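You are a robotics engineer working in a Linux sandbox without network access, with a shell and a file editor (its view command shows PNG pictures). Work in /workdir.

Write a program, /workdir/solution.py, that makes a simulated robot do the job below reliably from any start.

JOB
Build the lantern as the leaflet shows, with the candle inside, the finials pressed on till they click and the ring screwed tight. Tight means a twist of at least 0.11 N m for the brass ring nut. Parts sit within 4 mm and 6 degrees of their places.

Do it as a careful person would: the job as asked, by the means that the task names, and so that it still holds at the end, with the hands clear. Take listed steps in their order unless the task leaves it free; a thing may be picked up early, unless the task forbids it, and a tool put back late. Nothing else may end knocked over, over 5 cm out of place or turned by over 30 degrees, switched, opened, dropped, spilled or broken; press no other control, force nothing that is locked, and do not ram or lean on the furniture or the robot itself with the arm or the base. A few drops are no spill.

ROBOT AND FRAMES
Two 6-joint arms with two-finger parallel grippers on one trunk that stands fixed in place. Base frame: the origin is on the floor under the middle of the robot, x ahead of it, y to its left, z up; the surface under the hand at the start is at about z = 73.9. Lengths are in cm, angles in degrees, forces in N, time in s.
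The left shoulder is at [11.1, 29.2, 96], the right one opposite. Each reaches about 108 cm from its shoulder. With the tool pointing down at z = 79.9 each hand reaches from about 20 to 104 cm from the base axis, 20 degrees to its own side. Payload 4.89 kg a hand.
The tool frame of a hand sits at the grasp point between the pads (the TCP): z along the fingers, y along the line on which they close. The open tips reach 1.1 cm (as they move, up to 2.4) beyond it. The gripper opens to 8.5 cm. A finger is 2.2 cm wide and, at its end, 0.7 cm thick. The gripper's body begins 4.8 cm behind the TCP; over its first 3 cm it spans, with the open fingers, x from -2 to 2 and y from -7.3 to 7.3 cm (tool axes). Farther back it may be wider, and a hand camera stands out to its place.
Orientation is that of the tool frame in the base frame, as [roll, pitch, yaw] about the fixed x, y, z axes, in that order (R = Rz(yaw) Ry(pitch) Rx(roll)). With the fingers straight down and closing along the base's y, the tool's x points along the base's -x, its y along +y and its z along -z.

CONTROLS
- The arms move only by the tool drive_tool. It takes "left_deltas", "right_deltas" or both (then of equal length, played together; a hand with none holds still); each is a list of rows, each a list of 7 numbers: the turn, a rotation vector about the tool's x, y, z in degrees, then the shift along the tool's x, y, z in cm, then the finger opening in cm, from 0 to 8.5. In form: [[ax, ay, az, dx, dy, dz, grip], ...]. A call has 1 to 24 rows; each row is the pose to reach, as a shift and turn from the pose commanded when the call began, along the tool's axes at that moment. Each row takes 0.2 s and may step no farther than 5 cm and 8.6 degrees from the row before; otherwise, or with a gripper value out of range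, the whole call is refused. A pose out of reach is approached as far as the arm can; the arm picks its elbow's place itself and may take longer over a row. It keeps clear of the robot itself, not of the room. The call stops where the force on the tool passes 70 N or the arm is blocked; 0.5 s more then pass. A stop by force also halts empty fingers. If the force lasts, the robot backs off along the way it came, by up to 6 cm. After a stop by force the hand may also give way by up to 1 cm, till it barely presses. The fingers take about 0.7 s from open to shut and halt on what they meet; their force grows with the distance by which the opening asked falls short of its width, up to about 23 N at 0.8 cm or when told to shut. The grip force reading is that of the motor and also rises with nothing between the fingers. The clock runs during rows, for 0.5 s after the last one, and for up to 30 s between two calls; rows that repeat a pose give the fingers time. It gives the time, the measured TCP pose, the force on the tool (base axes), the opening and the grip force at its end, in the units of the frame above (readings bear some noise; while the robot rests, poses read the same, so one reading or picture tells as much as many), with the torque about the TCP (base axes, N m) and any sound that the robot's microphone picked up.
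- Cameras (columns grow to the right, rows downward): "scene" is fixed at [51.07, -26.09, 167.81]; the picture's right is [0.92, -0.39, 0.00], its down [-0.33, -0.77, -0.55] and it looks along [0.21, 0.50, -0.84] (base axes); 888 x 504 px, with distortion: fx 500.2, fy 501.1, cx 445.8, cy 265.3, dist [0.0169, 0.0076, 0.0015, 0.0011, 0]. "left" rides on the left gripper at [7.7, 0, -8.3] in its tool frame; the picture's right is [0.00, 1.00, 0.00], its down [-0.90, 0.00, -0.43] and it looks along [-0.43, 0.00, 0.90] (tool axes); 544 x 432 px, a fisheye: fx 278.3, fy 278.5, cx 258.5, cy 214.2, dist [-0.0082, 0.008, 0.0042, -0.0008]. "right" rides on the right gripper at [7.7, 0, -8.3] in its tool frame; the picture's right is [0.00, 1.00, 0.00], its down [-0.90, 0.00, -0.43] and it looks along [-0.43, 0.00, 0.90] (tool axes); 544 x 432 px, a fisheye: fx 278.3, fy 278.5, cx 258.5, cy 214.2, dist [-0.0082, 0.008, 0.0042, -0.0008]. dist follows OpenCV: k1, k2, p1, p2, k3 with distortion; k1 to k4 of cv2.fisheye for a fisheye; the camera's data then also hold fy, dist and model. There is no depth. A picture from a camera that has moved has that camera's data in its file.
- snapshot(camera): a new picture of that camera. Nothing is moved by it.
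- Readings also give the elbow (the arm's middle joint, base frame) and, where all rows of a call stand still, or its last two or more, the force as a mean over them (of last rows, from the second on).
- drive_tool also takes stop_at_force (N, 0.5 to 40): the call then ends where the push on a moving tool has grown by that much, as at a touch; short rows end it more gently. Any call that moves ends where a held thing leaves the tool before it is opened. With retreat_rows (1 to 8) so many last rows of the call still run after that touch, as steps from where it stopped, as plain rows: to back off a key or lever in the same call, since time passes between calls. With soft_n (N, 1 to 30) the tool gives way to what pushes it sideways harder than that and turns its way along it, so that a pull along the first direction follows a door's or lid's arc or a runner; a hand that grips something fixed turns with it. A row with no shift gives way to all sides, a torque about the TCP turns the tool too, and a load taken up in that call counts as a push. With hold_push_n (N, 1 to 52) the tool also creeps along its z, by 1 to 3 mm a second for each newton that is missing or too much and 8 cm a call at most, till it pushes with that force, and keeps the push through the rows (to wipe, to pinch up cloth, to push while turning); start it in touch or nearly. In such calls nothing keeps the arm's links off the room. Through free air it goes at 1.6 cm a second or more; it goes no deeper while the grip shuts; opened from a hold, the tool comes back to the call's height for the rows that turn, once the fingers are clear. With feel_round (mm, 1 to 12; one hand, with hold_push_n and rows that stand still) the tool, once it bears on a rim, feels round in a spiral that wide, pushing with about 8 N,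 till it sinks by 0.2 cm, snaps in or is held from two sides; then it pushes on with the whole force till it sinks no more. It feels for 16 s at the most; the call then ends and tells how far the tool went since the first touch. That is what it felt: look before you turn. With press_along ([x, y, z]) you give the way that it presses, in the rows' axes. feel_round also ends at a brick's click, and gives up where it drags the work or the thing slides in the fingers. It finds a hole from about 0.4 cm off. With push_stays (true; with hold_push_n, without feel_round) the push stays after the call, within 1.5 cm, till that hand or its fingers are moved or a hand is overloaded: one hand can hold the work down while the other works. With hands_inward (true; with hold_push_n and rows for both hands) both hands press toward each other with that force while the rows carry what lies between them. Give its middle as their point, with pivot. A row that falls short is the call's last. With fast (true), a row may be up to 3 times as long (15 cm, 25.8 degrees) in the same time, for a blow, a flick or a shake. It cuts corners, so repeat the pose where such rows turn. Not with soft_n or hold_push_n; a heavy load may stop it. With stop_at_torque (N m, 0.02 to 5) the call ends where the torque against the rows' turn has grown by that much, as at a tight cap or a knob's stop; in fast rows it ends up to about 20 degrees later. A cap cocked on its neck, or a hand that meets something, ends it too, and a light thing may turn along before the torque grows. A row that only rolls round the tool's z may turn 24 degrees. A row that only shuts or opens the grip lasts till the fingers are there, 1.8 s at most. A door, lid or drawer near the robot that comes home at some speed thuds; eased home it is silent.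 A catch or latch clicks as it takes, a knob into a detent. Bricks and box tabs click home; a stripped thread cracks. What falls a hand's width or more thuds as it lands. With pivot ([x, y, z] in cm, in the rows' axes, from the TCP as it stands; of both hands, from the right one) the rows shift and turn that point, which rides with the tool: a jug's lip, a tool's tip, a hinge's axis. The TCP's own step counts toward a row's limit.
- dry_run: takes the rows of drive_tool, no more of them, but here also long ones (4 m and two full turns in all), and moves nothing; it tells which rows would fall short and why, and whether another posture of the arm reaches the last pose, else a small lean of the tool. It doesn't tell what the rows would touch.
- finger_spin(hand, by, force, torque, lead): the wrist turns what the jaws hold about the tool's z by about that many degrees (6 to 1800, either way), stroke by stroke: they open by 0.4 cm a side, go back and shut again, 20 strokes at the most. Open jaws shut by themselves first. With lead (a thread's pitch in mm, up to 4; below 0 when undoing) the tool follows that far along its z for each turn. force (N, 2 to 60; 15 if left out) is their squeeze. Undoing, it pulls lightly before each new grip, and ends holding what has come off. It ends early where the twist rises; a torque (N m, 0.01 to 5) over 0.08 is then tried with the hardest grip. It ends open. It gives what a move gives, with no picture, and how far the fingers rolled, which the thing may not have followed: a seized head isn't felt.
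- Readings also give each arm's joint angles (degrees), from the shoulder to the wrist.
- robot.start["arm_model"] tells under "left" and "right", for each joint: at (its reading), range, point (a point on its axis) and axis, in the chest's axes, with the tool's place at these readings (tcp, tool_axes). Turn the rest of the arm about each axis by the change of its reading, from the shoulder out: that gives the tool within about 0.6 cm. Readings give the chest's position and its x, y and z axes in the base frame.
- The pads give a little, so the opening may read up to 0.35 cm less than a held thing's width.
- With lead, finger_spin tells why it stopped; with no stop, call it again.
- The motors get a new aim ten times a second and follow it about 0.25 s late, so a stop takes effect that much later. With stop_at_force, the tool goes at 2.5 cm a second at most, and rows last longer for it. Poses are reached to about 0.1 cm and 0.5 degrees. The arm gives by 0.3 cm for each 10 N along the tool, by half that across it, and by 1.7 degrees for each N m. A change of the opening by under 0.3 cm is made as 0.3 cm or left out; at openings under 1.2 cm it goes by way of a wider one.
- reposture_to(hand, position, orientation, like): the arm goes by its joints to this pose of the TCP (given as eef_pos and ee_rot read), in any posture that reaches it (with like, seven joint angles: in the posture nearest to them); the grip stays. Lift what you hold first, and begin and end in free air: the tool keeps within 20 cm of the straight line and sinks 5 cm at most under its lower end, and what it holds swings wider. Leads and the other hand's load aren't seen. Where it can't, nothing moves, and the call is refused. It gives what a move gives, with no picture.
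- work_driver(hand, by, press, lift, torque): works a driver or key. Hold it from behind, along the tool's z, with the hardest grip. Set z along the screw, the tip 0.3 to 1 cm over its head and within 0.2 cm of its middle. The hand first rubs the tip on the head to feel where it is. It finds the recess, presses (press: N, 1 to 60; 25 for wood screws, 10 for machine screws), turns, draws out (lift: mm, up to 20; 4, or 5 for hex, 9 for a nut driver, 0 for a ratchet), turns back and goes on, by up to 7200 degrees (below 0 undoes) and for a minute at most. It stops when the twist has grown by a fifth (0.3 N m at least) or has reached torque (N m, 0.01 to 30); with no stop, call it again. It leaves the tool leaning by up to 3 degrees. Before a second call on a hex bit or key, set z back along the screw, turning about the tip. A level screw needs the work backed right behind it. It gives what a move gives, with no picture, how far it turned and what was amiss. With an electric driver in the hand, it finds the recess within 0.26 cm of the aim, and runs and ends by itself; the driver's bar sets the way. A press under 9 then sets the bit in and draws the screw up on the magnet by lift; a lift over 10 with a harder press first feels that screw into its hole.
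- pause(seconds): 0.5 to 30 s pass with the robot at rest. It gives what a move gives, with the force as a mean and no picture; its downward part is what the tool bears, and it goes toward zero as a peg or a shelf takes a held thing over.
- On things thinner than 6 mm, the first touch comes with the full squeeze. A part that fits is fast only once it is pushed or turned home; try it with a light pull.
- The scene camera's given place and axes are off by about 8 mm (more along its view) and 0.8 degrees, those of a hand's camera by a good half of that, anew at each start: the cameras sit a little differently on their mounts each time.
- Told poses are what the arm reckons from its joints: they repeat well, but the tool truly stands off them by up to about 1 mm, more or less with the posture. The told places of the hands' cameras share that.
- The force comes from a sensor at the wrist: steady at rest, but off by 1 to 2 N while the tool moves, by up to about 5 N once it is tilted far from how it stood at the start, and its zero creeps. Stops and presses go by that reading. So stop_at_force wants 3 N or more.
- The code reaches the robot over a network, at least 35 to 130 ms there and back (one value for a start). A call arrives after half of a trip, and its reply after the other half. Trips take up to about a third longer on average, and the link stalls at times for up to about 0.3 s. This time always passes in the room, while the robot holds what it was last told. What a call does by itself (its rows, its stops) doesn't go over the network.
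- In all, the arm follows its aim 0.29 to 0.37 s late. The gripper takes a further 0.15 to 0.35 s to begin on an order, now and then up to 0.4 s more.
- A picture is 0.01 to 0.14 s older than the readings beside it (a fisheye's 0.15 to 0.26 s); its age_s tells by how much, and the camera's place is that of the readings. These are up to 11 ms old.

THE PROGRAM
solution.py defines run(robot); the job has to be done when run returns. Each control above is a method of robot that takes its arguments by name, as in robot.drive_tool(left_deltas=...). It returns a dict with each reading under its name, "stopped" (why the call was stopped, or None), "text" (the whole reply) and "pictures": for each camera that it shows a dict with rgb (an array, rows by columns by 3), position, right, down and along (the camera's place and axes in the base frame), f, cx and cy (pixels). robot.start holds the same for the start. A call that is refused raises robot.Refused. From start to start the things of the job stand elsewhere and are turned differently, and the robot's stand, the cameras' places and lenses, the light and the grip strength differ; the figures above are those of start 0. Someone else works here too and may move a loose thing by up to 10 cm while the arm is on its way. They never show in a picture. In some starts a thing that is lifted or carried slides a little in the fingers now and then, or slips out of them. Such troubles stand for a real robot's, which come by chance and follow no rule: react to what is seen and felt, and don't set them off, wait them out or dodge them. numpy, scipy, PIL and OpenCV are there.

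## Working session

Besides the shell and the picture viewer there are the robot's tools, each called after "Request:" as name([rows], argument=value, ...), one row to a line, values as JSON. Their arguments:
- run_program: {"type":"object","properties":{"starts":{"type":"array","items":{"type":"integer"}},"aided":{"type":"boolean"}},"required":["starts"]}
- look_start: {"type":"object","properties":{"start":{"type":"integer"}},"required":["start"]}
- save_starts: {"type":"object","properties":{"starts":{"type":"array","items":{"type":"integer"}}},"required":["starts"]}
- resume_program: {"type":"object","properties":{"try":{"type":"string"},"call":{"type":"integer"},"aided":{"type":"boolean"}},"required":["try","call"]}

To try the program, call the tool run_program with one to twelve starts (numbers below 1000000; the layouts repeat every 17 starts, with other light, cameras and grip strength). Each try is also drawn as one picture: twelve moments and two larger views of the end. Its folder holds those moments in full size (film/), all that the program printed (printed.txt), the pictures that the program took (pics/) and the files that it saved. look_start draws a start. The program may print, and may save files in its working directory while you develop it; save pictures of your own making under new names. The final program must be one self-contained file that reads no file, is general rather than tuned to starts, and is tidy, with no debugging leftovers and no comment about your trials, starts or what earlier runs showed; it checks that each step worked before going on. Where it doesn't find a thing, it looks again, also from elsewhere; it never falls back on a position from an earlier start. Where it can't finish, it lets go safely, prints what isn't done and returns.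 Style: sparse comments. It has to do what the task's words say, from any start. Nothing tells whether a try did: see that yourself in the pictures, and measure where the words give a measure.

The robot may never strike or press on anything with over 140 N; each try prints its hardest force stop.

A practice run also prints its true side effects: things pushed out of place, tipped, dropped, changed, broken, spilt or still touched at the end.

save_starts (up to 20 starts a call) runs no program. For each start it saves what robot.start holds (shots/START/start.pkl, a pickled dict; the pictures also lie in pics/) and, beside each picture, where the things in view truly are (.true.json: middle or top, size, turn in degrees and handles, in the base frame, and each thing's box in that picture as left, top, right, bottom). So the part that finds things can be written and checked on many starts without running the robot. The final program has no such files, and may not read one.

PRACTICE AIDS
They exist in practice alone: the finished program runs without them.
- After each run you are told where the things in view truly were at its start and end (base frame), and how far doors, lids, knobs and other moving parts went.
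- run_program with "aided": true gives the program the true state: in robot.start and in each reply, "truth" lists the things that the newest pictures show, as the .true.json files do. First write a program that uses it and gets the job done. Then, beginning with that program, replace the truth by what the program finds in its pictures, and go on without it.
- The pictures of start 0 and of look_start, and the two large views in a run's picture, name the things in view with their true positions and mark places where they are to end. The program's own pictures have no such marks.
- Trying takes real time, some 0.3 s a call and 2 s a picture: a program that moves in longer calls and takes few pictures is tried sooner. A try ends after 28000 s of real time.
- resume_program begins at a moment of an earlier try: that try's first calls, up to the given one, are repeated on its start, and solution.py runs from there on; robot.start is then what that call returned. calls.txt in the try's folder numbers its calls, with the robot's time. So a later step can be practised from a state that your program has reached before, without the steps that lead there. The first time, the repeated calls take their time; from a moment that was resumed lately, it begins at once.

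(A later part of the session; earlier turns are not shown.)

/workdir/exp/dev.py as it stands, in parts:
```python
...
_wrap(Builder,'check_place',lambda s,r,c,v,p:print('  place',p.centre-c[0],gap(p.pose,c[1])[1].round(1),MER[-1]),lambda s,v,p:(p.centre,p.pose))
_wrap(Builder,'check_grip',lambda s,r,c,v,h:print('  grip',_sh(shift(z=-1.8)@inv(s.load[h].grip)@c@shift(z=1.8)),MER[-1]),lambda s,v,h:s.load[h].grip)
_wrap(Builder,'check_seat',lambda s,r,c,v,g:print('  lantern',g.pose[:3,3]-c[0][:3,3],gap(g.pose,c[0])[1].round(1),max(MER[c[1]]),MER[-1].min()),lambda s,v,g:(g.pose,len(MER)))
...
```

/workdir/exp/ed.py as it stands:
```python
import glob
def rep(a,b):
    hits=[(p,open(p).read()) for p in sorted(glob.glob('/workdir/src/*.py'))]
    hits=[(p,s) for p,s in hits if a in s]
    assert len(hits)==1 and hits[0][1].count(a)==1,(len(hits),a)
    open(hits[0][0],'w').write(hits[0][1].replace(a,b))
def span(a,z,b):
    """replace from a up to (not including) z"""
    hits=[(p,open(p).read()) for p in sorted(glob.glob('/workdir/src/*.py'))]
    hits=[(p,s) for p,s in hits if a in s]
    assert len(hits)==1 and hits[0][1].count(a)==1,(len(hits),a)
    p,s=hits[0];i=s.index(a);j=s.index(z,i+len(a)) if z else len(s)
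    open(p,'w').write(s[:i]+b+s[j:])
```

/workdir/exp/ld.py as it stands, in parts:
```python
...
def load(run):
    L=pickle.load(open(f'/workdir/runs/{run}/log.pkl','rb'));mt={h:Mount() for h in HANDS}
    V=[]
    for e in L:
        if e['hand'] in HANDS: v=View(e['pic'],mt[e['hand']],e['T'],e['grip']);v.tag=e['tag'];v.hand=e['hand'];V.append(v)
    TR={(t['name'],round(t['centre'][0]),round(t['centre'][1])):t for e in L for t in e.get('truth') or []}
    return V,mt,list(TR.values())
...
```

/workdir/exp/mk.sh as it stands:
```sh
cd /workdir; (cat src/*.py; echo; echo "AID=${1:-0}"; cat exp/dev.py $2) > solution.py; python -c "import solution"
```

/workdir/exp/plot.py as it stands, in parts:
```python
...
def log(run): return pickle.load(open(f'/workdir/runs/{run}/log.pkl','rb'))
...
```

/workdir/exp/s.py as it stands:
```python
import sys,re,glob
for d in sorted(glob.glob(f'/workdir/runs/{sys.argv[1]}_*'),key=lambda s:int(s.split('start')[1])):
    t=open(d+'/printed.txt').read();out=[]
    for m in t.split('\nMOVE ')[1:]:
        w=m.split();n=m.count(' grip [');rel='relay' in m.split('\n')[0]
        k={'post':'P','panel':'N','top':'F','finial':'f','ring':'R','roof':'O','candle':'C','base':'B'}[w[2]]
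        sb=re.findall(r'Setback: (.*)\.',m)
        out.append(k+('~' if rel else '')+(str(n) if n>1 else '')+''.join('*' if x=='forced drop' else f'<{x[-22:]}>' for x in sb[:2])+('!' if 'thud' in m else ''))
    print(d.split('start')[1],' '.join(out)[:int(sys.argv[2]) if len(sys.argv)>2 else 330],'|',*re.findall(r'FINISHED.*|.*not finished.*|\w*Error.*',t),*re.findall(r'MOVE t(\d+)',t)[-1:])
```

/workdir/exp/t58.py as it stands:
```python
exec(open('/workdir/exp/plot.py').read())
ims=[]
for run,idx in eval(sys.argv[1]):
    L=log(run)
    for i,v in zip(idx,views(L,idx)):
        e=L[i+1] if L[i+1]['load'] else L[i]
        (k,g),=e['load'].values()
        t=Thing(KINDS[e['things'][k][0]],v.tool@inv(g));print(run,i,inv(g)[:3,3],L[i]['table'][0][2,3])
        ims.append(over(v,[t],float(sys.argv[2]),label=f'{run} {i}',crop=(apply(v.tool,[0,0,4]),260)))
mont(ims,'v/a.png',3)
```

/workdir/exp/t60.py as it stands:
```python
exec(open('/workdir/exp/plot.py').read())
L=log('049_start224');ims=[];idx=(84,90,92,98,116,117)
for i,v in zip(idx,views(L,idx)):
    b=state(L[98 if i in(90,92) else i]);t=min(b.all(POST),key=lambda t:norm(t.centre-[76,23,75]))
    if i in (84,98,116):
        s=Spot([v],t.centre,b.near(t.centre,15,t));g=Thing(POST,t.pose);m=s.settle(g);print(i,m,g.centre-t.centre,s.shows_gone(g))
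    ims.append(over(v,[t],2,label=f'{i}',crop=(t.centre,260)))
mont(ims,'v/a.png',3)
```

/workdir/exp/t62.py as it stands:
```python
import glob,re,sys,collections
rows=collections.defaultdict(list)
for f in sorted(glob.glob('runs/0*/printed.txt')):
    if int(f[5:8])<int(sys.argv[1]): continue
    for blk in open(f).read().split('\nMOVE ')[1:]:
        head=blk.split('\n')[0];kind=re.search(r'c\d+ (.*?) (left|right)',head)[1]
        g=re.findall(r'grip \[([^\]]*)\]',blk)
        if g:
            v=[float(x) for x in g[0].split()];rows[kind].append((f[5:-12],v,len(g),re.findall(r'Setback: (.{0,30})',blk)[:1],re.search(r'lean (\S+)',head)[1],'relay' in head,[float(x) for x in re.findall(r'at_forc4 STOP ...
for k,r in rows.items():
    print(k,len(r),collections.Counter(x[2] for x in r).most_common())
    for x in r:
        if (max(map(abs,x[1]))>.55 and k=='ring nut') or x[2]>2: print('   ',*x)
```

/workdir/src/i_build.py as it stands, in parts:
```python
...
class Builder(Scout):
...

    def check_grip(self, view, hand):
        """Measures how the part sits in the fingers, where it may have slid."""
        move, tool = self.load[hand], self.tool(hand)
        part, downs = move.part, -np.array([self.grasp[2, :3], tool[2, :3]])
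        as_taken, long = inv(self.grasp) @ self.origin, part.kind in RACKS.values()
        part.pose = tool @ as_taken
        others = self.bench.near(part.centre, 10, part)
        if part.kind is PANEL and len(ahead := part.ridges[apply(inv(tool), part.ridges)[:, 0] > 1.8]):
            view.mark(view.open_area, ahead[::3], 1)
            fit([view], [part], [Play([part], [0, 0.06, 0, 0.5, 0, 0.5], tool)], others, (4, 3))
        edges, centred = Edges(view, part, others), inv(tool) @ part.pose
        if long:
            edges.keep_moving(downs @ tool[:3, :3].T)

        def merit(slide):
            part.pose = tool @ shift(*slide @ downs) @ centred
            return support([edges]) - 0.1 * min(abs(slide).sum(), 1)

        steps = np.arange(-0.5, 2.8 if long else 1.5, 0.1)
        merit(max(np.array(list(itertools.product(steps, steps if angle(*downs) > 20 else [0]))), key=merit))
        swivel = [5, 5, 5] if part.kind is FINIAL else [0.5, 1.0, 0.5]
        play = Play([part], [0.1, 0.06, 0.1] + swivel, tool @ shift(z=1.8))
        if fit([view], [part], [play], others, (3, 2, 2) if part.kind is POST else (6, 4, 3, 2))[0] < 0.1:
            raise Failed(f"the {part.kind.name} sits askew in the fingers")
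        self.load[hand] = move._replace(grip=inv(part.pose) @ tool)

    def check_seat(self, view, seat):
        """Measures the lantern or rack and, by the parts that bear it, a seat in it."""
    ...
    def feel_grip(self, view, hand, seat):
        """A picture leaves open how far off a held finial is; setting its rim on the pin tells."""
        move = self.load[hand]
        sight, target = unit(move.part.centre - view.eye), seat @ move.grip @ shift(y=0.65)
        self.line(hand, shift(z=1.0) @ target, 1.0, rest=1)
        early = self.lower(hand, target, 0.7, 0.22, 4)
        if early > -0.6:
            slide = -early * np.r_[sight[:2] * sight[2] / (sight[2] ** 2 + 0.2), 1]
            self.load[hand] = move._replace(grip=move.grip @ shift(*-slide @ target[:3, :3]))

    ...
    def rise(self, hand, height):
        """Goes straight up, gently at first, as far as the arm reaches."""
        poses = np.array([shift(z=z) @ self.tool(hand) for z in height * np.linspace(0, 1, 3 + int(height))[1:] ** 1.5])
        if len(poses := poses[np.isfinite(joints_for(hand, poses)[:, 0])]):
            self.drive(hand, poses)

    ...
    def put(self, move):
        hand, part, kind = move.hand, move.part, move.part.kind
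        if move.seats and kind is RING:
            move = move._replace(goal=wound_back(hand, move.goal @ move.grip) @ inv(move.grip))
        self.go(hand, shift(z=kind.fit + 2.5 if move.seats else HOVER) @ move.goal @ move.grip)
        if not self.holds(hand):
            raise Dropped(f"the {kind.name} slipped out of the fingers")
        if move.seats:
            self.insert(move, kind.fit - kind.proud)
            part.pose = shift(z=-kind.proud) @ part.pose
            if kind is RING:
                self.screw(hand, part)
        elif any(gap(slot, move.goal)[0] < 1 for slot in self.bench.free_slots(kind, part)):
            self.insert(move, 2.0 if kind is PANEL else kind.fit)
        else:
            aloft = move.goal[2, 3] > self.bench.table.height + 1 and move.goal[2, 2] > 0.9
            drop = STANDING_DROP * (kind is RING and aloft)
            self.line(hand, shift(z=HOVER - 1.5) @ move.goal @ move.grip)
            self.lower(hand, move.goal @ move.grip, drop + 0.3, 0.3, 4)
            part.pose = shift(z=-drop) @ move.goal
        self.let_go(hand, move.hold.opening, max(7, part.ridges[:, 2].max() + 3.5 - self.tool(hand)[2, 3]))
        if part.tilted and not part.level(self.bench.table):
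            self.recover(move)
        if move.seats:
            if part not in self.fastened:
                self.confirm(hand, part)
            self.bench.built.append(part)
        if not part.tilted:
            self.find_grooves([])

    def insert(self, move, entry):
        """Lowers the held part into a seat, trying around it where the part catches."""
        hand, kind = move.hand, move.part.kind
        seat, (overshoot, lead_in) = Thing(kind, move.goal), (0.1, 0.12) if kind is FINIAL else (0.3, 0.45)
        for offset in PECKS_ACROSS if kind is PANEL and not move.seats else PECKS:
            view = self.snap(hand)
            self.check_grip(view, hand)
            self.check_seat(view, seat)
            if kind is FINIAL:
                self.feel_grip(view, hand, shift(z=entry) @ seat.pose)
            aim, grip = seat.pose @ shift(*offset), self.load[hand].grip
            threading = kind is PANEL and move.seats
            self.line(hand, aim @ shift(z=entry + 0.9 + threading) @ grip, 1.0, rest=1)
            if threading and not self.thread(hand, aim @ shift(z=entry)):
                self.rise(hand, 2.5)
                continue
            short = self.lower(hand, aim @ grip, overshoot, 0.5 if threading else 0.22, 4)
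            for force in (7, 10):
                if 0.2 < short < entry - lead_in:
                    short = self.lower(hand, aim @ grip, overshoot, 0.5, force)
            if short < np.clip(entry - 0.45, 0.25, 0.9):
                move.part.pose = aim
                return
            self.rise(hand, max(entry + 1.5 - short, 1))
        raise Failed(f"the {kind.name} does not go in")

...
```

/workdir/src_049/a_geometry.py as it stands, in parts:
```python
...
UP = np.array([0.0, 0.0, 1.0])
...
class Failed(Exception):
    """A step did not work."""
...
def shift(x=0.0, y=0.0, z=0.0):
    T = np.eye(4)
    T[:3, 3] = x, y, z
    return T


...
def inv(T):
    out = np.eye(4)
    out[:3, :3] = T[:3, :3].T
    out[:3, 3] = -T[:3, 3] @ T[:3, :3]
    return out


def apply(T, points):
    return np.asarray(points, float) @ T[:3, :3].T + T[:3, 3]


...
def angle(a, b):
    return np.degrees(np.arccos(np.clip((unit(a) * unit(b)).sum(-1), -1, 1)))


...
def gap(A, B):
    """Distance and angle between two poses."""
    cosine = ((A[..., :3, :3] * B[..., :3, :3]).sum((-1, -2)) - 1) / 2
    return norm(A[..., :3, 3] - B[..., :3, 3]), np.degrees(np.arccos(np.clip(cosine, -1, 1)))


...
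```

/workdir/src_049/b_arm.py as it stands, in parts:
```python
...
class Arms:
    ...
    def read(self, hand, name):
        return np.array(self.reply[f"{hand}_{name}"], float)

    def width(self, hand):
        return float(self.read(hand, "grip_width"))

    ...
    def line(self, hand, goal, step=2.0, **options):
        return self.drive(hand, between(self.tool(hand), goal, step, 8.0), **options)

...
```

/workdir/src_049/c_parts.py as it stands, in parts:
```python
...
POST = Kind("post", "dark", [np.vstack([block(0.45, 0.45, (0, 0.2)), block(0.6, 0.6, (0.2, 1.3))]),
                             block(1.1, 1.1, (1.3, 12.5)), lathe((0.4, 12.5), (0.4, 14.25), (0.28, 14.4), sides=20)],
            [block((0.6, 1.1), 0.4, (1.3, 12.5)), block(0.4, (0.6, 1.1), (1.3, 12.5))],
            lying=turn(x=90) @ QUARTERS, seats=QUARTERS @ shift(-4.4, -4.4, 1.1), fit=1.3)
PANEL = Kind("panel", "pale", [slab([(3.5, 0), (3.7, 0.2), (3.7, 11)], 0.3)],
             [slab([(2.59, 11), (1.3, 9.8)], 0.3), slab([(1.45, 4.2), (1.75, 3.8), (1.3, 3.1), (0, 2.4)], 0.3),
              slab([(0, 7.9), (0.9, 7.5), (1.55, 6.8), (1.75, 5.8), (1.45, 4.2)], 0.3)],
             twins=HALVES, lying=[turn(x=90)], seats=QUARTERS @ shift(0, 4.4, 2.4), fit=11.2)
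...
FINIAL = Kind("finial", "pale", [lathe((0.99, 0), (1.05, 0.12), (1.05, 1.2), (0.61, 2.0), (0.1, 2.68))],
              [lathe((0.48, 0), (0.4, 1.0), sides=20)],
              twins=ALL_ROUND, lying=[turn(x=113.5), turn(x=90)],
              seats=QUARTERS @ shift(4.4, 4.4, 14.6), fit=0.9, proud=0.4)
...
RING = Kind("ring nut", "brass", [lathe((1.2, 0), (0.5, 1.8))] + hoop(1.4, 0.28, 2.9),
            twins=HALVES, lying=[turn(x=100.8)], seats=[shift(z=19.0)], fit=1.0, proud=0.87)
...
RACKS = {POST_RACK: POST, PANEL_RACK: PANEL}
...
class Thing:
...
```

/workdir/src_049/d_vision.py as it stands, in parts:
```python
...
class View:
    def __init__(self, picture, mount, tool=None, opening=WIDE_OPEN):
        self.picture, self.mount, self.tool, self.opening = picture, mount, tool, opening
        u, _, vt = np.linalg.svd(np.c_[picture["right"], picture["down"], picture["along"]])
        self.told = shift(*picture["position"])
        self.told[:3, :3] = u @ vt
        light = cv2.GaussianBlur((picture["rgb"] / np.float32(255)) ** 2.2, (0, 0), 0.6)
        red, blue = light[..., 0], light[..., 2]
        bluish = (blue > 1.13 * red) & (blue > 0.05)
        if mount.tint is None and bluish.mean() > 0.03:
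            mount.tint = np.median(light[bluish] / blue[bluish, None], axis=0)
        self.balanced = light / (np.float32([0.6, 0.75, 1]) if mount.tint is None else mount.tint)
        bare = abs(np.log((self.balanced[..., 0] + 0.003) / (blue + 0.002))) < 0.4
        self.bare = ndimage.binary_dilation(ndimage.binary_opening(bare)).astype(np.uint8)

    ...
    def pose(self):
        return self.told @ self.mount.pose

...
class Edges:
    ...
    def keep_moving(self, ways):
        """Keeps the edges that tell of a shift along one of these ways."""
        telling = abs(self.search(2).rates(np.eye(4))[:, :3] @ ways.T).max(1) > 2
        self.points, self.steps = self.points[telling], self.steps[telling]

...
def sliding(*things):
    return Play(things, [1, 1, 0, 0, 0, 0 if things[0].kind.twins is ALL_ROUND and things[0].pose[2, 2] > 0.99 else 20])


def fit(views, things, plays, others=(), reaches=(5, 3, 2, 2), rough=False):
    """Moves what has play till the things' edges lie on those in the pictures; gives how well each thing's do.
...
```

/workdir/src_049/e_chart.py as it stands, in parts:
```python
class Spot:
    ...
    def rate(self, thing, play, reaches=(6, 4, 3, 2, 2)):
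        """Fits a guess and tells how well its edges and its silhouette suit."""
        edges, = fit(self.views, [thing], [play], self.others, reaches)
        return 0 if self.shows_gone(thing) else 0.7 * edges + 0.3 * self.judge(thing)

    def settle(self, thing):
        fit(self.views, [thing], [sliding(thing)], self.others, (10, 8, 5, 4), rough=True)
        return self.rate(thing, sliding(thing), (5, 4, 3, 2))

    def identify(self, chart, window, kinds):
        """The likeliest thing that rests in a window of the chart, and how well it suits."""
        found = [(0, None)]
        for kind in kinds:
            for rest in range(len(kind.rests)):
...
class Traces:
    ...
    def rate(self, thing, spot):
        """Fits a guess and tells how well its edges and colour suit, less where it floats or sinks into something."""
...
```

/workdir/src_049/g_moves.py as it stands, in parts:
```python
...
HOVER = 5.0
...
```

```bash
cd /workdir && cat > /tmp/e1.py <<'E'
exec(open('/workdir/exp/ed.py').read())
rep('''        bare = abs(np.log((self.balanced[..., 0] + 0.003) / (blue + 0.002))) < 0.4
''','''        bare = (abs(np.log((self.balanced[..., 0] + 0.003) / (blue + 0.002))) < 0.4) & (blue > 0.005)
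''')
rep('''    def check_grip(self, view, hand):
        """Measures how the part sits in the fingers, where it may have slid."""
        move, tool = self.load[hand], self.tool(hand)
        part, downs = move.part, -np.array([self.grasp[2, :3], tool[2, :3]])
        as_taken, long = inv(self.grasp) @ self.origin, part.kind in RACKS.values()
        part.pose = tool @ as_taken
''','''    def check_grip(self, view, hand, hang):
        """Measures how the part sits in the fingers, where it may have slid; hang is how low it was felt to reach."""
        move, tool = self.load[hand], self.tool(hand)
        part, long = move.part, move.part.kind in RACKS.values()
        ways, steps = -np.array([self.grasp[2, :3], tool[2, :3]]), np.arange(-0.5, 2.8 if long else 1.5, 0.1)
        slides = itertools.product(steps, steps if angle(*ways) > 20 else [0])
        part.pose = tool @ inv(self.grasp) @ self.origin
        if hang is not None:
            part.pose = shift(z=tool[2, 3] - hang - part.pose[2, 3]) @ part.pose
            ways[0], slides = np.cross(ways[1], [0, 1, 0]), itertools.product(np.arange(-1.5, 1.5, 0.1), [0])
        elif part.kind is POST and self.width(hand) < move.hold.width - 1.2:  # caught by its pin
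            part.pose = part.pose @ shift(z=apply(inv(part.pose) @ tool, 1.8 * UP)[2] - 13.7)
''')
rep("edges.keep_moving(downs @ tool[:3, :3].T)","edges.keep_moving(ways @ tool[:3, :3].T)")
rep("shift(*slide @ downs) @ centred","shift(*slide @ ways) @ centred")
rep('''        steps = np.arange(-0.5, 2.8 if long else 1.5, 0.1)
        merit(max(np.array(list(itertools.product(steps, steps if angle(*downs) > 20 else [0]))), key=merit))
''','''        merit(max(np.array(list(slides)), key=merit))
''')
rep('''        """A picture leaves open how far off a held finial is; setting its rim on the pin tells."""''',
'''        """A picture leaves open how far off a small held part is; setting its rim on the pin or stud tells."""''')
rep("self.line(hand, shift(z=1.0) @ target, 1.0, rest=1)","self.line(hand, shift(z=1.0) @ target, 1.0, rest=1, stop_at_force=6)")
rep('''            self.line(hand, shift(z=HOVER - 1.5) @ move.goal @ move.grip)
''','')
rep("def insert(self, move, entry):","def insert(self, move, entry, hang=None):")
rep('''            self.check_grip(view, hand)
            self.check_seat(view, seat)
            if kind is FINIAL:
''','''            self.check_grip(view, hand, hang)
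            self.check_seat(view, seat)
            if kind.proud:
''')
rep('''            threading = kind is PANEL and move.seats
            self.line(hand, aim @ shift(z=entry + 0.9 + threading) @ grip, 1.0, rest=1)
''','''            if kind is RING and gap(grip, move.grip)[0] > 0.9:
                raise Failed("the ring has slid too far in the fingers to be turned")
            threading = kind is PANEL and move.seats
            self.line(hand, aim @ shift(z=entry + 0.9 + threading) @ grip, 1.0, rest=1, stop_at_force=6)
''')
rep('''            if short < np.clip(entry - 0.45, 0.25, 0.9):
                move.part.pose = aim
                return
            self.rise(hand, max(entry + 1.5 - short, 1))
''','''            if short < min(max(entry - 0.45, 0.25), entry - 0.25, 0.9):
                move.part.pose = aim
                return
            felt = self.tool(hand)[2, 3] - aim[2, 3] - entry
            self.rise(hand, max(entry + 1.5 - short, 1.5))
            if short > entry + 0.4 and (hang is None or felt > hang + 0.4):
                self.insert(move._replace(goal=seat.pose), entry, felt)
                return
''')
E
python /tmp/e1.py; sed -i "s/_wrap(Builder,'check_grip',lambda s,r,c,v,h:print('  grip',/_wrap(Builder,'check_grip',lambda s,r,c,v,h,hang:print('  grip',/; s/MER\[-1\]),lambda s,v,h:s.load\[h\].grip)/MER[-1],hang or ''),lambda s,v,h,hang:s.load[h].grip)/" exp/dev.py; python exp/lint.py; python exp/t60.py; cat exp/drop.py; cat exp/ld.py; grep -n "" runs/049_start228/calls.txt | sed -n 362,376p | cut -c1-150;  grep -n "" runs/049_start224/calls.txt | sed -n 137,150p | cut -c1-190
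```

```text
2138 lines; 0 over 120; max 120
84 0.7843656392658247 [-0.06 -0.02 -0.  ] False
98 0.5551881576843187 [ 1.16 -1.33 -0.  ] False
116 0.5741560888366827 [ 1.24 -1.4  -0.  ] False
import zlib
_S={}
_call=Arms.call
def _dcall(s,control,**k):
    if 'rng' not in _S:
        r=_S['rng']=np.random.default_rng(zlib.crc32(s.robot.start['pictures']['scene']['rgb'].tobytes())+SEED)
        _S['todo']=[(n,int(r.integers(4 if n in('post','panel','finial') else 1))) for n,p in DROPS if r.random()<p]
    if control=='drive_tool' and s.load and any(f.name=='go' for f in traceback.extract_stack()):
        (h,m),=s.load.items();n=m.part.kind.name;key=n,sum(t.kind is m.part.kind for t in s.bench.built)
        if (m.seats or n=='base') and key in _S['todo']:
            _S['todo'].remove(key);rows=k[h+'_deltas'];i=int(_S['rng'].integers(max(len(rows)-4,1)));rows=rows[:i+3]
            for row in rows[i:]: row[6]=min(s.width(h)+2,8.5)
            _call(s,control,**{h+'_deltas':rows});print('  FORCED',n,s.tool(h)[:3,3].round(),'c',s.robot.n+1)
            _call(s,control,**{h+'_deltas':[[0]*7]*2})
            raise Dropped('forced drop')
    return _call(s,control,**k)
Arms.call=_dcall
SEED=1
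DROPS=[('base',.25),('candle',.15),('post',.7),('panel',.7),('top frame',1),('top frame',.6),('finial',.15),('roof',1),('roof',1),('ring nut',.15)]
import glob,pickle,sys,json,time
for f in sorted(glob.glob('/workdir/src/*.py')): exec(compile(open(f).read(),f,'exec'))
sys.path.insert(0,'/workdir/exp')
from mont import mont
np.set_printoptions(precision=2,suppress=True,linewidth=200)
def show(T): return f'{T[:3,3]} {turn_of(T)}'
def load(run):
    L=pickle.load(open(f'/workdir/runs/{run}/log.pkl','rb'));mt={h:Mount() for h in HANDS}
    V=[]
    for e in L:
        if e['hand'] in HANDS: v=View(e['pic'],mt[e['hand']],e['T'],e['grip']);v.tag=e['tag'];v.hand=e['hand'];V.append(v)
    TR={(t['name'],round(t['centre'][0]),round(t['centre'][1])):t for e in L for t in e.get('truth') or []}
    return V,mt,list(TR.values())
def truez(TR): return np.mean([t['centre'][2]-t['size'][2]/2 for t in TR if t['name'] in('lantern base','top frame')])
362:362 795.1 s drive_tool
363:363 797.6 s drive_tool
364:364 802.9 s drive_tool
365:365 803.0 s snapshot
366:366 803.9 s drive_tool
367:367 806.4 s drive_tool
368:368 808.0 s drive_tool
369:369 810.1 s drive_tool
370:370 813.2 s drive_tool
371:371 816.2 s drive_tool
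372:372 816.3 s snapshot
373:373 817.8 s drive_tool
374:374 819.0 s drive_tool
375:375 820.3 s drive_tool
376:376 820.3 s snapshot
137:137 310.2 s snapshot
138:138 313.8 s drive_tool
139:139 317.2 s drive_tool
140:140 317.3 s snapshot
141:141 318.3 s drive_tool
142:142 320.9 s drive_tool
143:143 322.4 s drive_tool
144:144 324.4 s drive_tool
145:145 326.2 s drive_tool
146:146 327.8 s drive_tool
147:147 327.8 s snapshot
148:148 329.7 s drive_tool
149:149 331.1 s drive_tool
150:150 332.5 s drive_tool
```

```bash
cd /workdir && grep -n "settle" src/*.py; cat > /tmp/e2.py <<'E'
exec(open('/workdir/exp/ed.py').read())
rep('''    def settle(self, thing):
        fit(self.views, [thing], [sliding(thing)], self.others, (10, 8, 5, 4), rough=True)
        return self.rate(thing, sliding(thing), (5, 4, 3, 2))
''','''    def settle(self, thing):
        """Slides a guess to where it suits best, starting as it is and from a rough fit."""
        guesses = thing, Thing(thing.kind, thing.pose)
        fit(self.views, [thing], [sliding(thing)], self.others, (10, 8, 5, 4), rough=True)
        merits = [self.rate(guess, sliding(guess), (5, 4, 3, 2)) - 0.03 * k for k, guess in enumerate(guesses)]
        thing.pose = guesses[np.argmax(merits)].pose
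        return max(merits)
''')
E
python /tmp/e2.py; python exp/t60.py; python exp/lint.py; sh exp/mk.sh 0
```

```text
src/e_chart.py:26:    def settle(self, thing):
src/i_build.py:43:            merits = [spot.settle(guess) - 0.06 * (guess is not guesses[0]) - 0.08 * guess.upset for guess in guesses]
84 0.7843656392658247 [-0.06 -0.02 -0.  ] False
98 0.6981427838023299 [-0.08 -0.12 -0.  ] False
116 0.7698095095028071 [-0.03 -0.16 -0.  ] False
2142 lines; 0 over 120; max 120
```

Request:
run_program(starts=[228,224,225])

```text
start 228: the program ran to its end; ended at 1065 s after 467 calls; force stops 0; side effects: none; picture: runs/050_start228/film.png
truly, at the start (base frame, cm): lantern base middle [87.7, 10.1, 74.3], turned -82.0 degrees; grooved post middle [90.5, 42.7, 80.8], turned -91.0 degrees; lantern panel middle [87.2, -14.3, 79.2], turned -15.0 degrees; grooved post middle [90.4, 37.1, 80.8], turned 89.0 degrees; lantern panel middle [86.0, -18.7, 79.2], turned -15.0 degrees; grooved post middle [90.3, 31.5, 80.8], turned -1.0 degrees; lantern panel middle [84.8, -23.2, 79.2], turned -15.0 degrees; grooved post middle [90.1, 25.9, 80.8], turned 179.0 degrees; lantern panel middle [83.7, -27.6, 79.2], turned -15.0 degrees; battery candle middle [74.0, 18.7, 75.9], turned -162.0 degrees; top frame middle [69.0, -12.9, 73.6], turned -24.0 degrees; lantern roof middle [73.4, -28.9, 76.1], turned 160.0 degrees; pointed finial middle [89.7, 52.0, 73.9], turned 117.0 degrees; pointed finial middle [105.6, 32.6, 73.9], turned -29.0 degrees; pointed finial middle [83.0, 32.1, 73.9], turned 130.0 degrees; pointed finial middle [67.3, 8.2, 73.9], turned 77.0 degrees
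truly, at the end (base frame, cm): lantern base middle [70.7, -9.4, 74.3], turned -2.0 degrees; grooved post middle [66.1, -13.6, 81.4], turned -1.0 degrees; lantern panel middle [70.8, -4.9, 81.0], turned 179.0 degrees; grooved post middle [66.4, -4.8, 81.4], turned -92.0 degrees; lantern panel middle [70.6, -13.8, 81.0], turned -2.0 degrees; grooved post middle [75.0, -13.9, 81.4], turned 90.0 degrees; lantern panel middle [66.3, -9.2, 81.0], turned -92.0 degrees; grooved post middle [75.2, -5.1, 81.4], turned 178.0 degrees; lantern panel middle [75.1, -9.4, 81.0], turned -92.0 degrees; top frame middle [70.6, -9.3, 87.2], turned -92.0 degrees; lantern roof middle [70.7, -9.2, 89.9], turned 88.0 degrees; pointed finial middle [66.4, -4.8, 89.0], turned 159.0 degrees; pointed finial middle [66.1, -13.6, 89.0], turned -171.0 degrees; pointed finial middle [75.0, -13.9, 89.0], turned -159.0 degrees; pointed finial middle [75.2, -5.1, 89.0], turned 94.0 degrees; brass ring nut middle [70.7, -9.2, 94.2], turned 80.0 degrees

start 224: the program ran to its end; ended at 1566 s after 751 calls; force stops 0; side effects: none; picture: runs/050_start224/film.png
truly, at the start (base frame, cm): lantern base middle [88.0, 6.3, 75.5], turned 83.0 degrees; grooved post middle [89.2, 48.2, 82.0], turned -97.0 degrees; lantern panel middle [92.1, -12.5, 80.4], turned -3.0 degrees; grooved post middle [88.5, 42.6, 82.0], turned 83.0 degrees; lantern panel middle [91.9, -17.1, 80.4], turned -3.0 degrees; grooved post middle [87.9, 37.0, 82.0], turned -7.0 degrees; lantern panel middle [91.7, -21.7, 80.4], turned -3.0 degrees; grooved post middle [87.2, 31.5, 82.0], turned 173.0 degrees; lantern panel middle [91.5, -26.3, 80.4], turned -3.0 degrees; battery candle middle [74.0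, 19.6, 77.1], turned 51.0 degrees; top frame middle [74.8, -14.6, 74.8], turned -158.0 degrees; lantern roof middle [75.6, -36.0, 77.3], turned -92.0 degrees; pointed finial middle [78.9, 35.7, 75.1], turned -48.0 degrees; pointed finial middle [74.3, 39.0, 75.1], turned -111.0 degrees; pointed finial middle [97.4, 49.7, 75.1], turned 89.0 degrees; pointed finial middle [84.8, 23.0, 75.1], turned 137.0 degrees
truly, at the end (base frame, cm): lantern base middle [72.4, 3.3, 75.5], turned -179.0 degrees; grooved post middle [67.9, 7.7, 82.6], turned -88.0 degrees; lantern panel middle [68.0, 3.3, 82.2], turned 91.0 degrees; grooved post middle [76.7, 7.7, 82.6], turned -179.0 degrees; lantern panel middle [72.3, 7.7, 82.2], turned -180.0 degrees; grooved post middle [76.8, -1.1, 82.6], turned 90.0 degrees; lantern panel middle [72.5, -1.1, 82.2], turned 0.0 degrees; grooved post middle [68.0, -1.1, 82.6], turned 0.0 degrees; lantern panel middle [76.8, 3.4, 82.2], turned 90.0 degrees; top frame middle [72.3, 3.2, 88.4], turned -90.0 degrees; lantern roof middle [72.3, 3.2, 91.1], turned 1.0 degrees; pointed finial middle [76.8, -1.1, 90.2], turned -177.0 degrees; pointed finial middle [76.7, 7.7, 90.2], turned 62.0 degrees; pointed finial middle [67.9, 7.7, 90.2], turned 156.0 degrees; pointed finial middle [68.0, -1.1, 90.2], turned -171.0 degrees; brass ring nut middle [72.3, 3.2, 95.4], turned 90.0 degrees

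start 225: the program ran to its end; ended at 1239 s after 532 calls; force stops 0; side effects: none; picture: runs/050_start225/film.png
truly, at the start (base frame, cm): lantern base middle [80.1, 9.6, 74.5], turned -135.0 degrees; grooved post middle [90.0, 41.6, 81.0], turned -101.0 degrees; lantern panel middle [86.1, -12.6, 79.4], turned -1.0 degrees; grooved post middle [89.0, 36.1, 81.0], turned 79.0 degrees; lantern panel middle [86.1, -17.2, 79.4], turned -1.0 degrees; grooved post middle [87.9, 30.6, 81.0], turned -11.0 degrees; lantern panel middle [86.0, -21.8, 79.4], turned -1.0 degrees; grooved post middle [86.9, 25.1, 81.0], turned 169.0 degrees; lantern panel middle [86.0, -26.4, 79.4], turned -1.0 degrees; battery candle middle [98.8, 33.7, 76.1], turned 133.0 degrees; top frame middle [71.3, -8.8, 73.8], turned 176.0 degrees; lantern roof middle [69.1, -28.4, 76.3], turned 71.0 degrees; pointed finial middle [74.0, 50.4, 74.1], turned 119.0 degrees; pointed finial middle [67.2, 54.3, 74.1], turned -82.0 degrees; pointed finial middle [77.4, 39.4, 74.1], turned 39.0 degrees; pointed finial middle [72.2, 26.8, 74.1], turned 137.0 degrees
truly, at the end (base frame, cm): lantern base middle [69.7, 7.7, 74.5], turned -4.0 degrees; grooved post middle [65.6, 12.4, 81.6], turned -94.0 degrees; lantern panel middle [74.0, 7.5, 81.2], turned -94.0 degrees; grooved post middle [64.9, 3.6, 81.6], turned -4.0 degrees; lantern panel middle [69.3, 3.3, 81.2], turned 175.0 degrees; grooved post middle [74.3, 11.8, 81.6], turned 176.0 degrees; lantern panel middle [69.9, 12.1, 81.2], turned -4.0 degrees; grooved post middle [73.7, 3.0, 81.6], turned 86.0 degrees; lantern panel middle [65.2, 8.0, 81.2], turned -94.0 degrees; battery candle middle [69.8, 7.7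, 77.1], turned -17.0 degrees; top frame middle [69.6, 7.7, 87.4], turned -4.0 degrees; lantern roof middle [69.5, 7.8, 90.1], turned 176.0 degrees; pointed finial middle [64.9, 3.6, 89.2], turned -179.0 degrees; pointed finial middle [74.3, 11.8, 89.2], turned 65.0 degrees; pointed finial middle [65.5, 12.4, 89.2], turned 76.0 degrees; pointed finial middle [73.7, 3.0, 89.2], turned -146.0 degrees
```

```bash
cd /workdir && python exp/s.py 050 200; for s in 228 224 225; do grep -A9 "ring nut.*\]->\[.* 9[0-9]\.\]" runs/050_start$s/printed.txt | cut -c1-130 | head -24; done; python exp/t62.py 50;  grep -n "^MOVE\|Setback" runs/050_start224/printed.txt | cut -c1-130
```

```text
224 R~ B~ C P P P45<he post does not go in><he post does not go in> P~ P P P N N N N F f f f f~ f O<ped out of the fingers> O<ped out of the fingers> O R~ R~ R | FINISHED [] 1562.3 1314
225 B~<ped out of the fingers> B~ C P P P P N N N<ped out of the fingers> N~5 N N F f f f f~ f O<ped out of the fingers> O R~ R~ R | FINISHED [] 1234.8 991
228 F~<ped out of the fingers> F~ B~ C P P P P N N N N F f f f~ f f~ f O R~ R | FINISHED [] 1061.5 842
MOVE t842.4 c377 ring nut left cost 3.5 lean 0/0 [71. 12. 75.]->[71. -9. 93.] 
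  #81  place [-0.08 -0.03 -0.  ] 0.9 [0.7]
  #82  grip [0.   0.03 0.31][-0.1 -0.   0. ] [0.91] 
  lantern [-0.26  0.03  0.04] 0.4 0.94 0.81
   c387 at_forc4 STOP d[ 0.   -0.02  0.28] z97.42 F[ 0.  0. -1.] M0.0 w0.56 
  felt [-0.06 -0.24  0.42]
   c390 push_n10,at_torq0.07  d[ 0.   -0.15 -0.07] z96.89 F[-2. -4. 10.] M0.0 w0.56 
   c395 push_n10,at_torq0.07  d[-0.02 -0.1  -0.07] z96.81 F[ 1. -1. 10.] M0.02 w0.56 
   c400 push_n10,at_torq0.07  d[-0.03 -0.14 -0.05] z96.82 F[-1. -2.  9.] M0.02 w0.56 
   c405 push_n10,at_torq0.07  d[-0.05 -0.12 -0.1 ] z96.66 F[-1. -2. 10.] M0.01 w0.56 
MOVE t1314.0 c657 ring nut left cost 3.5 lean 0/0 [ 69. -19.  77.]->[72.  3. 94.] 
  #154  place [ 0.11 -0.07 -0.  ] 0.6 [0.54]
  #155  grip [-0.01 -0.02 -0.1 ][ 0. -0.  0.] [0.82] 
  lantern [-0.02 -0.1  -0.01] 0.1 0.98 0.71
   c670 at_forc4 STOP d[0.   0.02 0.64] z98.47 F[ 1. -1.  2.] M-0.01 w0.56 
  felt [ 0.   -0.03  0.06]
   c673 push_n10,at_torq0.07  d[ 0.01 -0.03 -0.1 ] z97.93 F[ 0. -2.  9.] M0.0 w0.56 
   c678 push_n10,at_torq0.07  d[ 0.02  0.05 -0.07] z97.92 F[ 2. -2. 10.] M0.0 w0.56 
   c683 push_n10,at_torq0.07  d[ 0.03 -0.03 -0.06] z97.81 F[ 0. -1. 10.] M-0.01 w0.56 
   c688 push_n10,at_torq0.07  d[ 0.06 -0.01 -0.07] z97.74 F[ 0. -1.  9.] M0.0 w0.56 
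MOVE t991.0 c439 ring nut right cost 3.5 lean 0/0 [ 68. -14.  75.]->[70.  8. 93.] 
  #99  place [-0.17  0.17 -0.  ] 5.6 [0.51]
  #100  place [ 0.07  0.03 -0.  ] 1.2 [0.58]
  #101  grip [0.02 0.01 0.21][-0.   0.1  0. ] [0.8] 
  lantern [-0.   -0.01 -0.04] 0.0 0.94 0.83
   c453 at_forc4 STOP d[0.03 0.04 0.34] z97.45 F[ 0. -0.  2.] M0.02 w0.56 
  felt [ 0.16 -0.15  0.36]
   c456 push_n10,at_torq0.07  d[ 0.1  -0.08 -0.14] z96.91 F[ 1. -2.  9.] M0.05 w0.56 
   c461 push_n10,at_torq0.07  d[ 0.16 -0.07 -0.07] z96.82 F[ 1. -3. 10.] M0.04 w0.56 
   c466 push_n10,at_torq0.07  d[ 0.11 -0.03 -0.05] z96.78 F[ 1. -2. 10.] M0.03 w0.56 
candle 3 [(1, 3)]
post 14 [(1, 13), (45, 1)]
    050_start224 [-0.04, -0.02, 2.11] 45 ['the post does not go in.'] 0/0 False [2.08, 1.62, 1.61, 1.61, 1.6]
panel 13 [(1, 12), (5, 1)]
    050_start225 [0.28, 0.03, 0.72] 5 [] 29/40 True [2.29, 2.26, 2.29, 2.28, 0.24]
top frame 3 [(1, 3)]
finial 12 [(1, 12)]
roof 3 [(1, 3)]
ring nut 3 [(1, 3)]
10:MOVE t91.3 c43 ring nut left cost 3.7 lean 0/0 [71. -1. 75.]->[66. 29. 75.] relay
14:MOVE t144.4 c53 base left cost 4.0 lean 0/0 [88.  6. 75.]->[72.  3. 74.] relay
18:MOVE t172.5 c64 candle left cost 4.0 lean 0/0 [74. 20. 77.]->[72.  3. 75.] 
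25:MOVE t195.8 c77 post left cost 3.5 lean 0/0 [88. 37. 82.]->[77. -1. 75.] 
32:MOVE t222.1 c90 post left cost 3.5 lean 0/0 [89. 43. 82.]->[77.  8. 75.] 
39:MOVE t250.6 c104 post left cost 3.5 lean 0/0 [87. 31. 82.]->[68. -1. 75.] 
86:Setback: the post does not go in.
133:Setback: the post does not go in.
189:MOVE t591.8 c337 post left cost 14.3 lean 15/0 [92. 29. 76.]->[81. 28. 75.] relay
193:MOVE t618.0 c347 post left cost 6.3 lean 40/50 [76. 23. 75.]->[68. -1. 75.] 
200:MOVE t662.0 c370 post left cost 3.5 lean 0/0 [68. -1. 82.]->[68. -1. 75.] 
207:MOVE t691.1 c384 post left cost 4.0 lean 10/10 [89. 48. 82.]->[68.  8. 75.] 
214:MOVE t718.5 c398 panel right cost 3.8 lean 0/0 [ 91. -26.  80.]->[77.  3. 77.] 
221:MOVE t755.5 c413 panel right cost 3.8 lean 0/0 [ 92. -22.  80.]->[72. -1. 77.] 
228:MOVE t786.7 c427 panel right cost 4.5 lean 0/0 [ 92. -17.  80.]->[72.  8. 77.] 
235:MOVE t821.7 c442 panel right cost 4.2 lean 8/8 [ 92. -12.  80.]->[68.  3. 77.] 
242:MOVE t857.5 c457 top frame left cost 4.6 lean 0/0 [ 75. -15.  75.]->[72.  3. 88.] 
249:MOVE t895.2 c472 finial left cost 8.3 lean 42/72 [79. 36. 75.]->[77. -1. 89.] 
261:MOVE t952.5 c496 finial left cost 8.2 lean 41/72 [74. 39. 75.]->[77.  8. 89.] 
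273:MOVE t1004.8 c520 finial left cost 8.1 lean 41/72 [85. 23. 75.]->[68. -1. 89.] 
284:MOVE t1051.0 c542 finial left cost 12.8 lean 15/14 [97. 50. 75.]->[ 67. -16.  76.] relay
290:MOVE t1088.1 c557 finial right cost 8.1 lean 41/72 [ 67. -17.  75.]->[68.  8. 89.] 
302:MOVE t1140.5 c581 roof right cost 3.9 lean 0/0 [ 75. -36.  77.]->[72.  3. 88.] 
304:Setback: a part slipped out of the fingers.
308:MOVE t1179.7 c600 roof right cost 3.9 lean 0/0 [ 77. -33.  77.]->[72.  3. 88.] 
310:Setback: a part slipped out of the fingers.
314:MOVE t1212.3 c618 roof right cost 3.9 lean 0/0 [ 79. -24.  77.]->[72.  3. 88.] 
321:MOVE t1246.8 c633 ring nut left cost 13.8 lean 0/0 [66. 27. 75.]->[ 67. -20.  75.] relay
325:MOVE t1281.5 c645 ring nut right cost 10.1 lean 36/65 [ 69. -19.  75.]->[ 69. -19.  76.] relay
329:MOVE t1314.0 c657 ring nut left cost 3.5 lean 0/0 [ 69. -19.  77.]->[72.  3. 94.] 
```

```bash
cd /workdir && sed -n 39,188p runs/050_start224/printed.txt | grep -v lantern | cut -c1-90 | awk 'NR<16 || (NR>30 && NR<42) || (NR>62 && NR<72) || NR>94'; sed -n 193,206p runs/050_start224/printed.txt | cut -c1-110; python exp/t58.py "(('050_start224',(29,30,31,44,46,60)),)" 2
```

```text
MOVE t250.6 c104 post left cost 3.5 lean 0/0 [87. 31. 82.]->[68. -1. 75.] 
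  #28  place [0.01 0.03 0.  ] 0.6 [0.66]
  #29  grip [-0.04 -0.02  2.11][ 0.3 -0.1  0. ] [0.51] 
   c115 at_forc4 STOP d[-0.04  0.05  2.08] z90.95 F[-0. -1.  0.] M0.0 w2.2 
  #30  grip [-0.23  0.02  0.48][ 0.1  0.2 -0.1] [0.56] 14.382972071253473
   c119 at_forc4 STOP d[-0.02  0.01  1.62] z90.97 F[-0. -0.  1.] M0.0 w2.2 
  #31  grip [ 0.01 -0.03  0.  ][ 0.  -0.1 -0. ] [0.57] 14.382972071253473
   c123 at_forc4 STOP d[-0.03  0.02  1.61] z90.96 F[ 0. -0.  1.] M0.01 w2.2 
  #32  grip [ 0.01 -0.01  0.  ][-0. -0.  0.] [0.55] 14.382972071253473
   c127 at_forc4 STOP d[-0.03  0.01  1.61] z91.01 F[-0. -0.  1.] M0.0 w2.2 
  #33  grip [-0.14  0.01 -0.03][ 0.1  0.  -0. ] [0.57] 14.382972071253473
   c131 at_forc4 STOP d[-0.05  0.01  1.6 ] z90.95 F[ 0. -1.  1.] M0.0 w2.2 
  #34  grip [ 0.01  0.02 -0.  ][ 0.  0. -0.] [0.57] 14.382972071253473
   c135 at_forc4 STOP d[0.04 0.   1.61] z90.97 F[-0. -0.  1.] M0.0 w2.2 
  #35  grip [ 0.12 -0.02  0.04][-0.  -0.1  0. ] [0.54] 14.382972071253473
  #43  grip [ 0.   -0.02  0.  ][ 0.   0.1 -0. ] [0.58] 14.382972071253473
   c171 at_forc4 STOP d[-0.04 -0.05  1.65] z90.97 F[ 0. -0.  1.] M0.0 w2.2 
Setback: the post does not go in.
  #44  grip [ 0.37 -0.01 -2.83][-0.6 -0.4  0.1] [0.36] 
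   c177 at_forc6 STOP d[-0.15  0.04  1.93] z90.32 F[ 0. -1.  1.] M0.0 w2.2 
   c178 at_forc4 STOP d[-0.14  0.04  4.43] z90.32 F[ 0. -0.  1.] M0.0 w2.2 
  #45  grip [-0.32 -0.01  2.79][ 0.7  0.7 -0.1] [0.58] 14.341471497294616
   c182 at_forc4 STOP d[ 0.06 -0.03  1.63] z90.31 F[ 0. -0.  2.] M0.0 w2.2 
  #46  grip [0.11 0.02 0.03][-0.1 -0.3  0. ] [0.46] 14.341471497294616
   c186 at_forc4 STOP d[ 0.02 -0.01  1.61] z90.31 F[ 0. -0.  1.] M0.01 w2.2 
  #47  grip [-0.05  0.   -0.06][ 0.1  0.3 -0. ] [0.45] 14.341471497294616
  #58  grip [-0.05 -0.03  0.02][ 0.   0.1 -0. ] [0.5] 14.341471497294616
   c234 at_forc4 STOP d[ 0.03 -0.05  1.61] z90.32 F[0. 0. 1.] M-0.01 w2.2 
Setback: the post does not go in.
  #59  grip [ 0.25 -0.02 -2.22][-0.4 -0.5  0. ] [0.38] 
   c239 at_forc6 STOP d[-0.03 -0.01  1.28] z90.30 F[-0. -0.  1.] M-0.01 w2.2 
   c240 at_forc4 STOP d[-0.03 -0.01  3.78] z90.30 F[ 0. -1.  1.] M-0.01 w2.2 
  #60  grip [-0.15  0.02  2.14][0.3 0.2 0. ] [0.53] 14.304155207344348
   c244 at_forc4 STOP d[-0.03  0.05  1.63] z90.29 F[ 0. -1.  1.] M0.0 w2.2 
  #61  grip [-0.04  0.01  0.05][ 0.1  0.2 -0. ] [0.48] 14.304155207344348
  #73  grip [0.18 0.01 0.03][-0.2 -0.3  0.1] [0.45] 14.304155207344348
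   c296 at_forc4 STOP d[0.05 0.05 1.59] z90.29 F[ 0. -1.  1.] M0.0 w2.2 
   c298 at_forc4 STOP d[ 0.    0.01 16.08] z90.30 F[ 0. -1.  1.] M-0.01 w2.2 
  ident top frame [ 74.7 -14.5  74.7] 1.0 0.81
  ident roof [ 75.4 -35.7  77.3] 1.0 0.93
  ident post [91.9 29.3 75.3] 0.0 0.69
  ident ring nut [66.1 27.1 75. ] -0.2 0.82
  ident post [91.9 29.4 75.3] -0.0 0.71
  fallen post [91.9 28.7 76.5] [ 0.61 -0.77 -0.19] 0.88 87
SEARCHED 591.8 91 missing []

MOVE t618.0 c347 post left cost 6.3 lean 40/50 [76. 23. 75.]->[68. -1. 75.] 
  #92  place [-0.07 -0.01 -0.  ] 0.3 [0.87]
  #93  grip [-0.11  0.01  0.06][ 0.1 -0.3  0.2] [0.7] 
  lantern [ 0.04 -0.03 -0.  ] 0.0 0.88 0.0
   c358 at_forc4 STOP d[ 0.04 -0.    0.45] z87.39 F[0. 0. 1.] M-0.02 w2.2 
  #94  seated True [0.73] [ 0.08  0.   -0.02] 0.7

MOVE t662.0 c370 post left cost 3.5 lean 0/0 [68. -1. 82.]->[68. -1. 75.] 
  #99  place [0.02 0.01 0.  ] 0.6 [0.69]
  #100  grip [-0.03  0.   -0.01][ 0.  -0.1  0. ] [0.65] 
  lantern [ 0.01  0.04 -0.02] 0.2 0.9 0.82
   c381 at_forc4 STOP d[ 0.03 -0.03  0.34] z87.08 F[ 0. -0.  1.] M0.0 w2.2 
  #101  seated True [0.74] [ 0.03 -0.07  0.03] 0.2

050_start224 29 [-0.06 -0.08 13.91] 74.22015775152046
050_start224 30 [-0.24 -0.08 14.39] 74.22015775152046
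050_start224 31 [-0.25 -0.12 14.39] 74.22015775152046
050_start224 44 [-0.09  0.   11.52] 74.22015775152046
050_start224 46 [-0.25 -0.07 14.33] 74.22015775152046
050_start224 60 [-0.23 -0.08 14.26] 74.22015775152046
```

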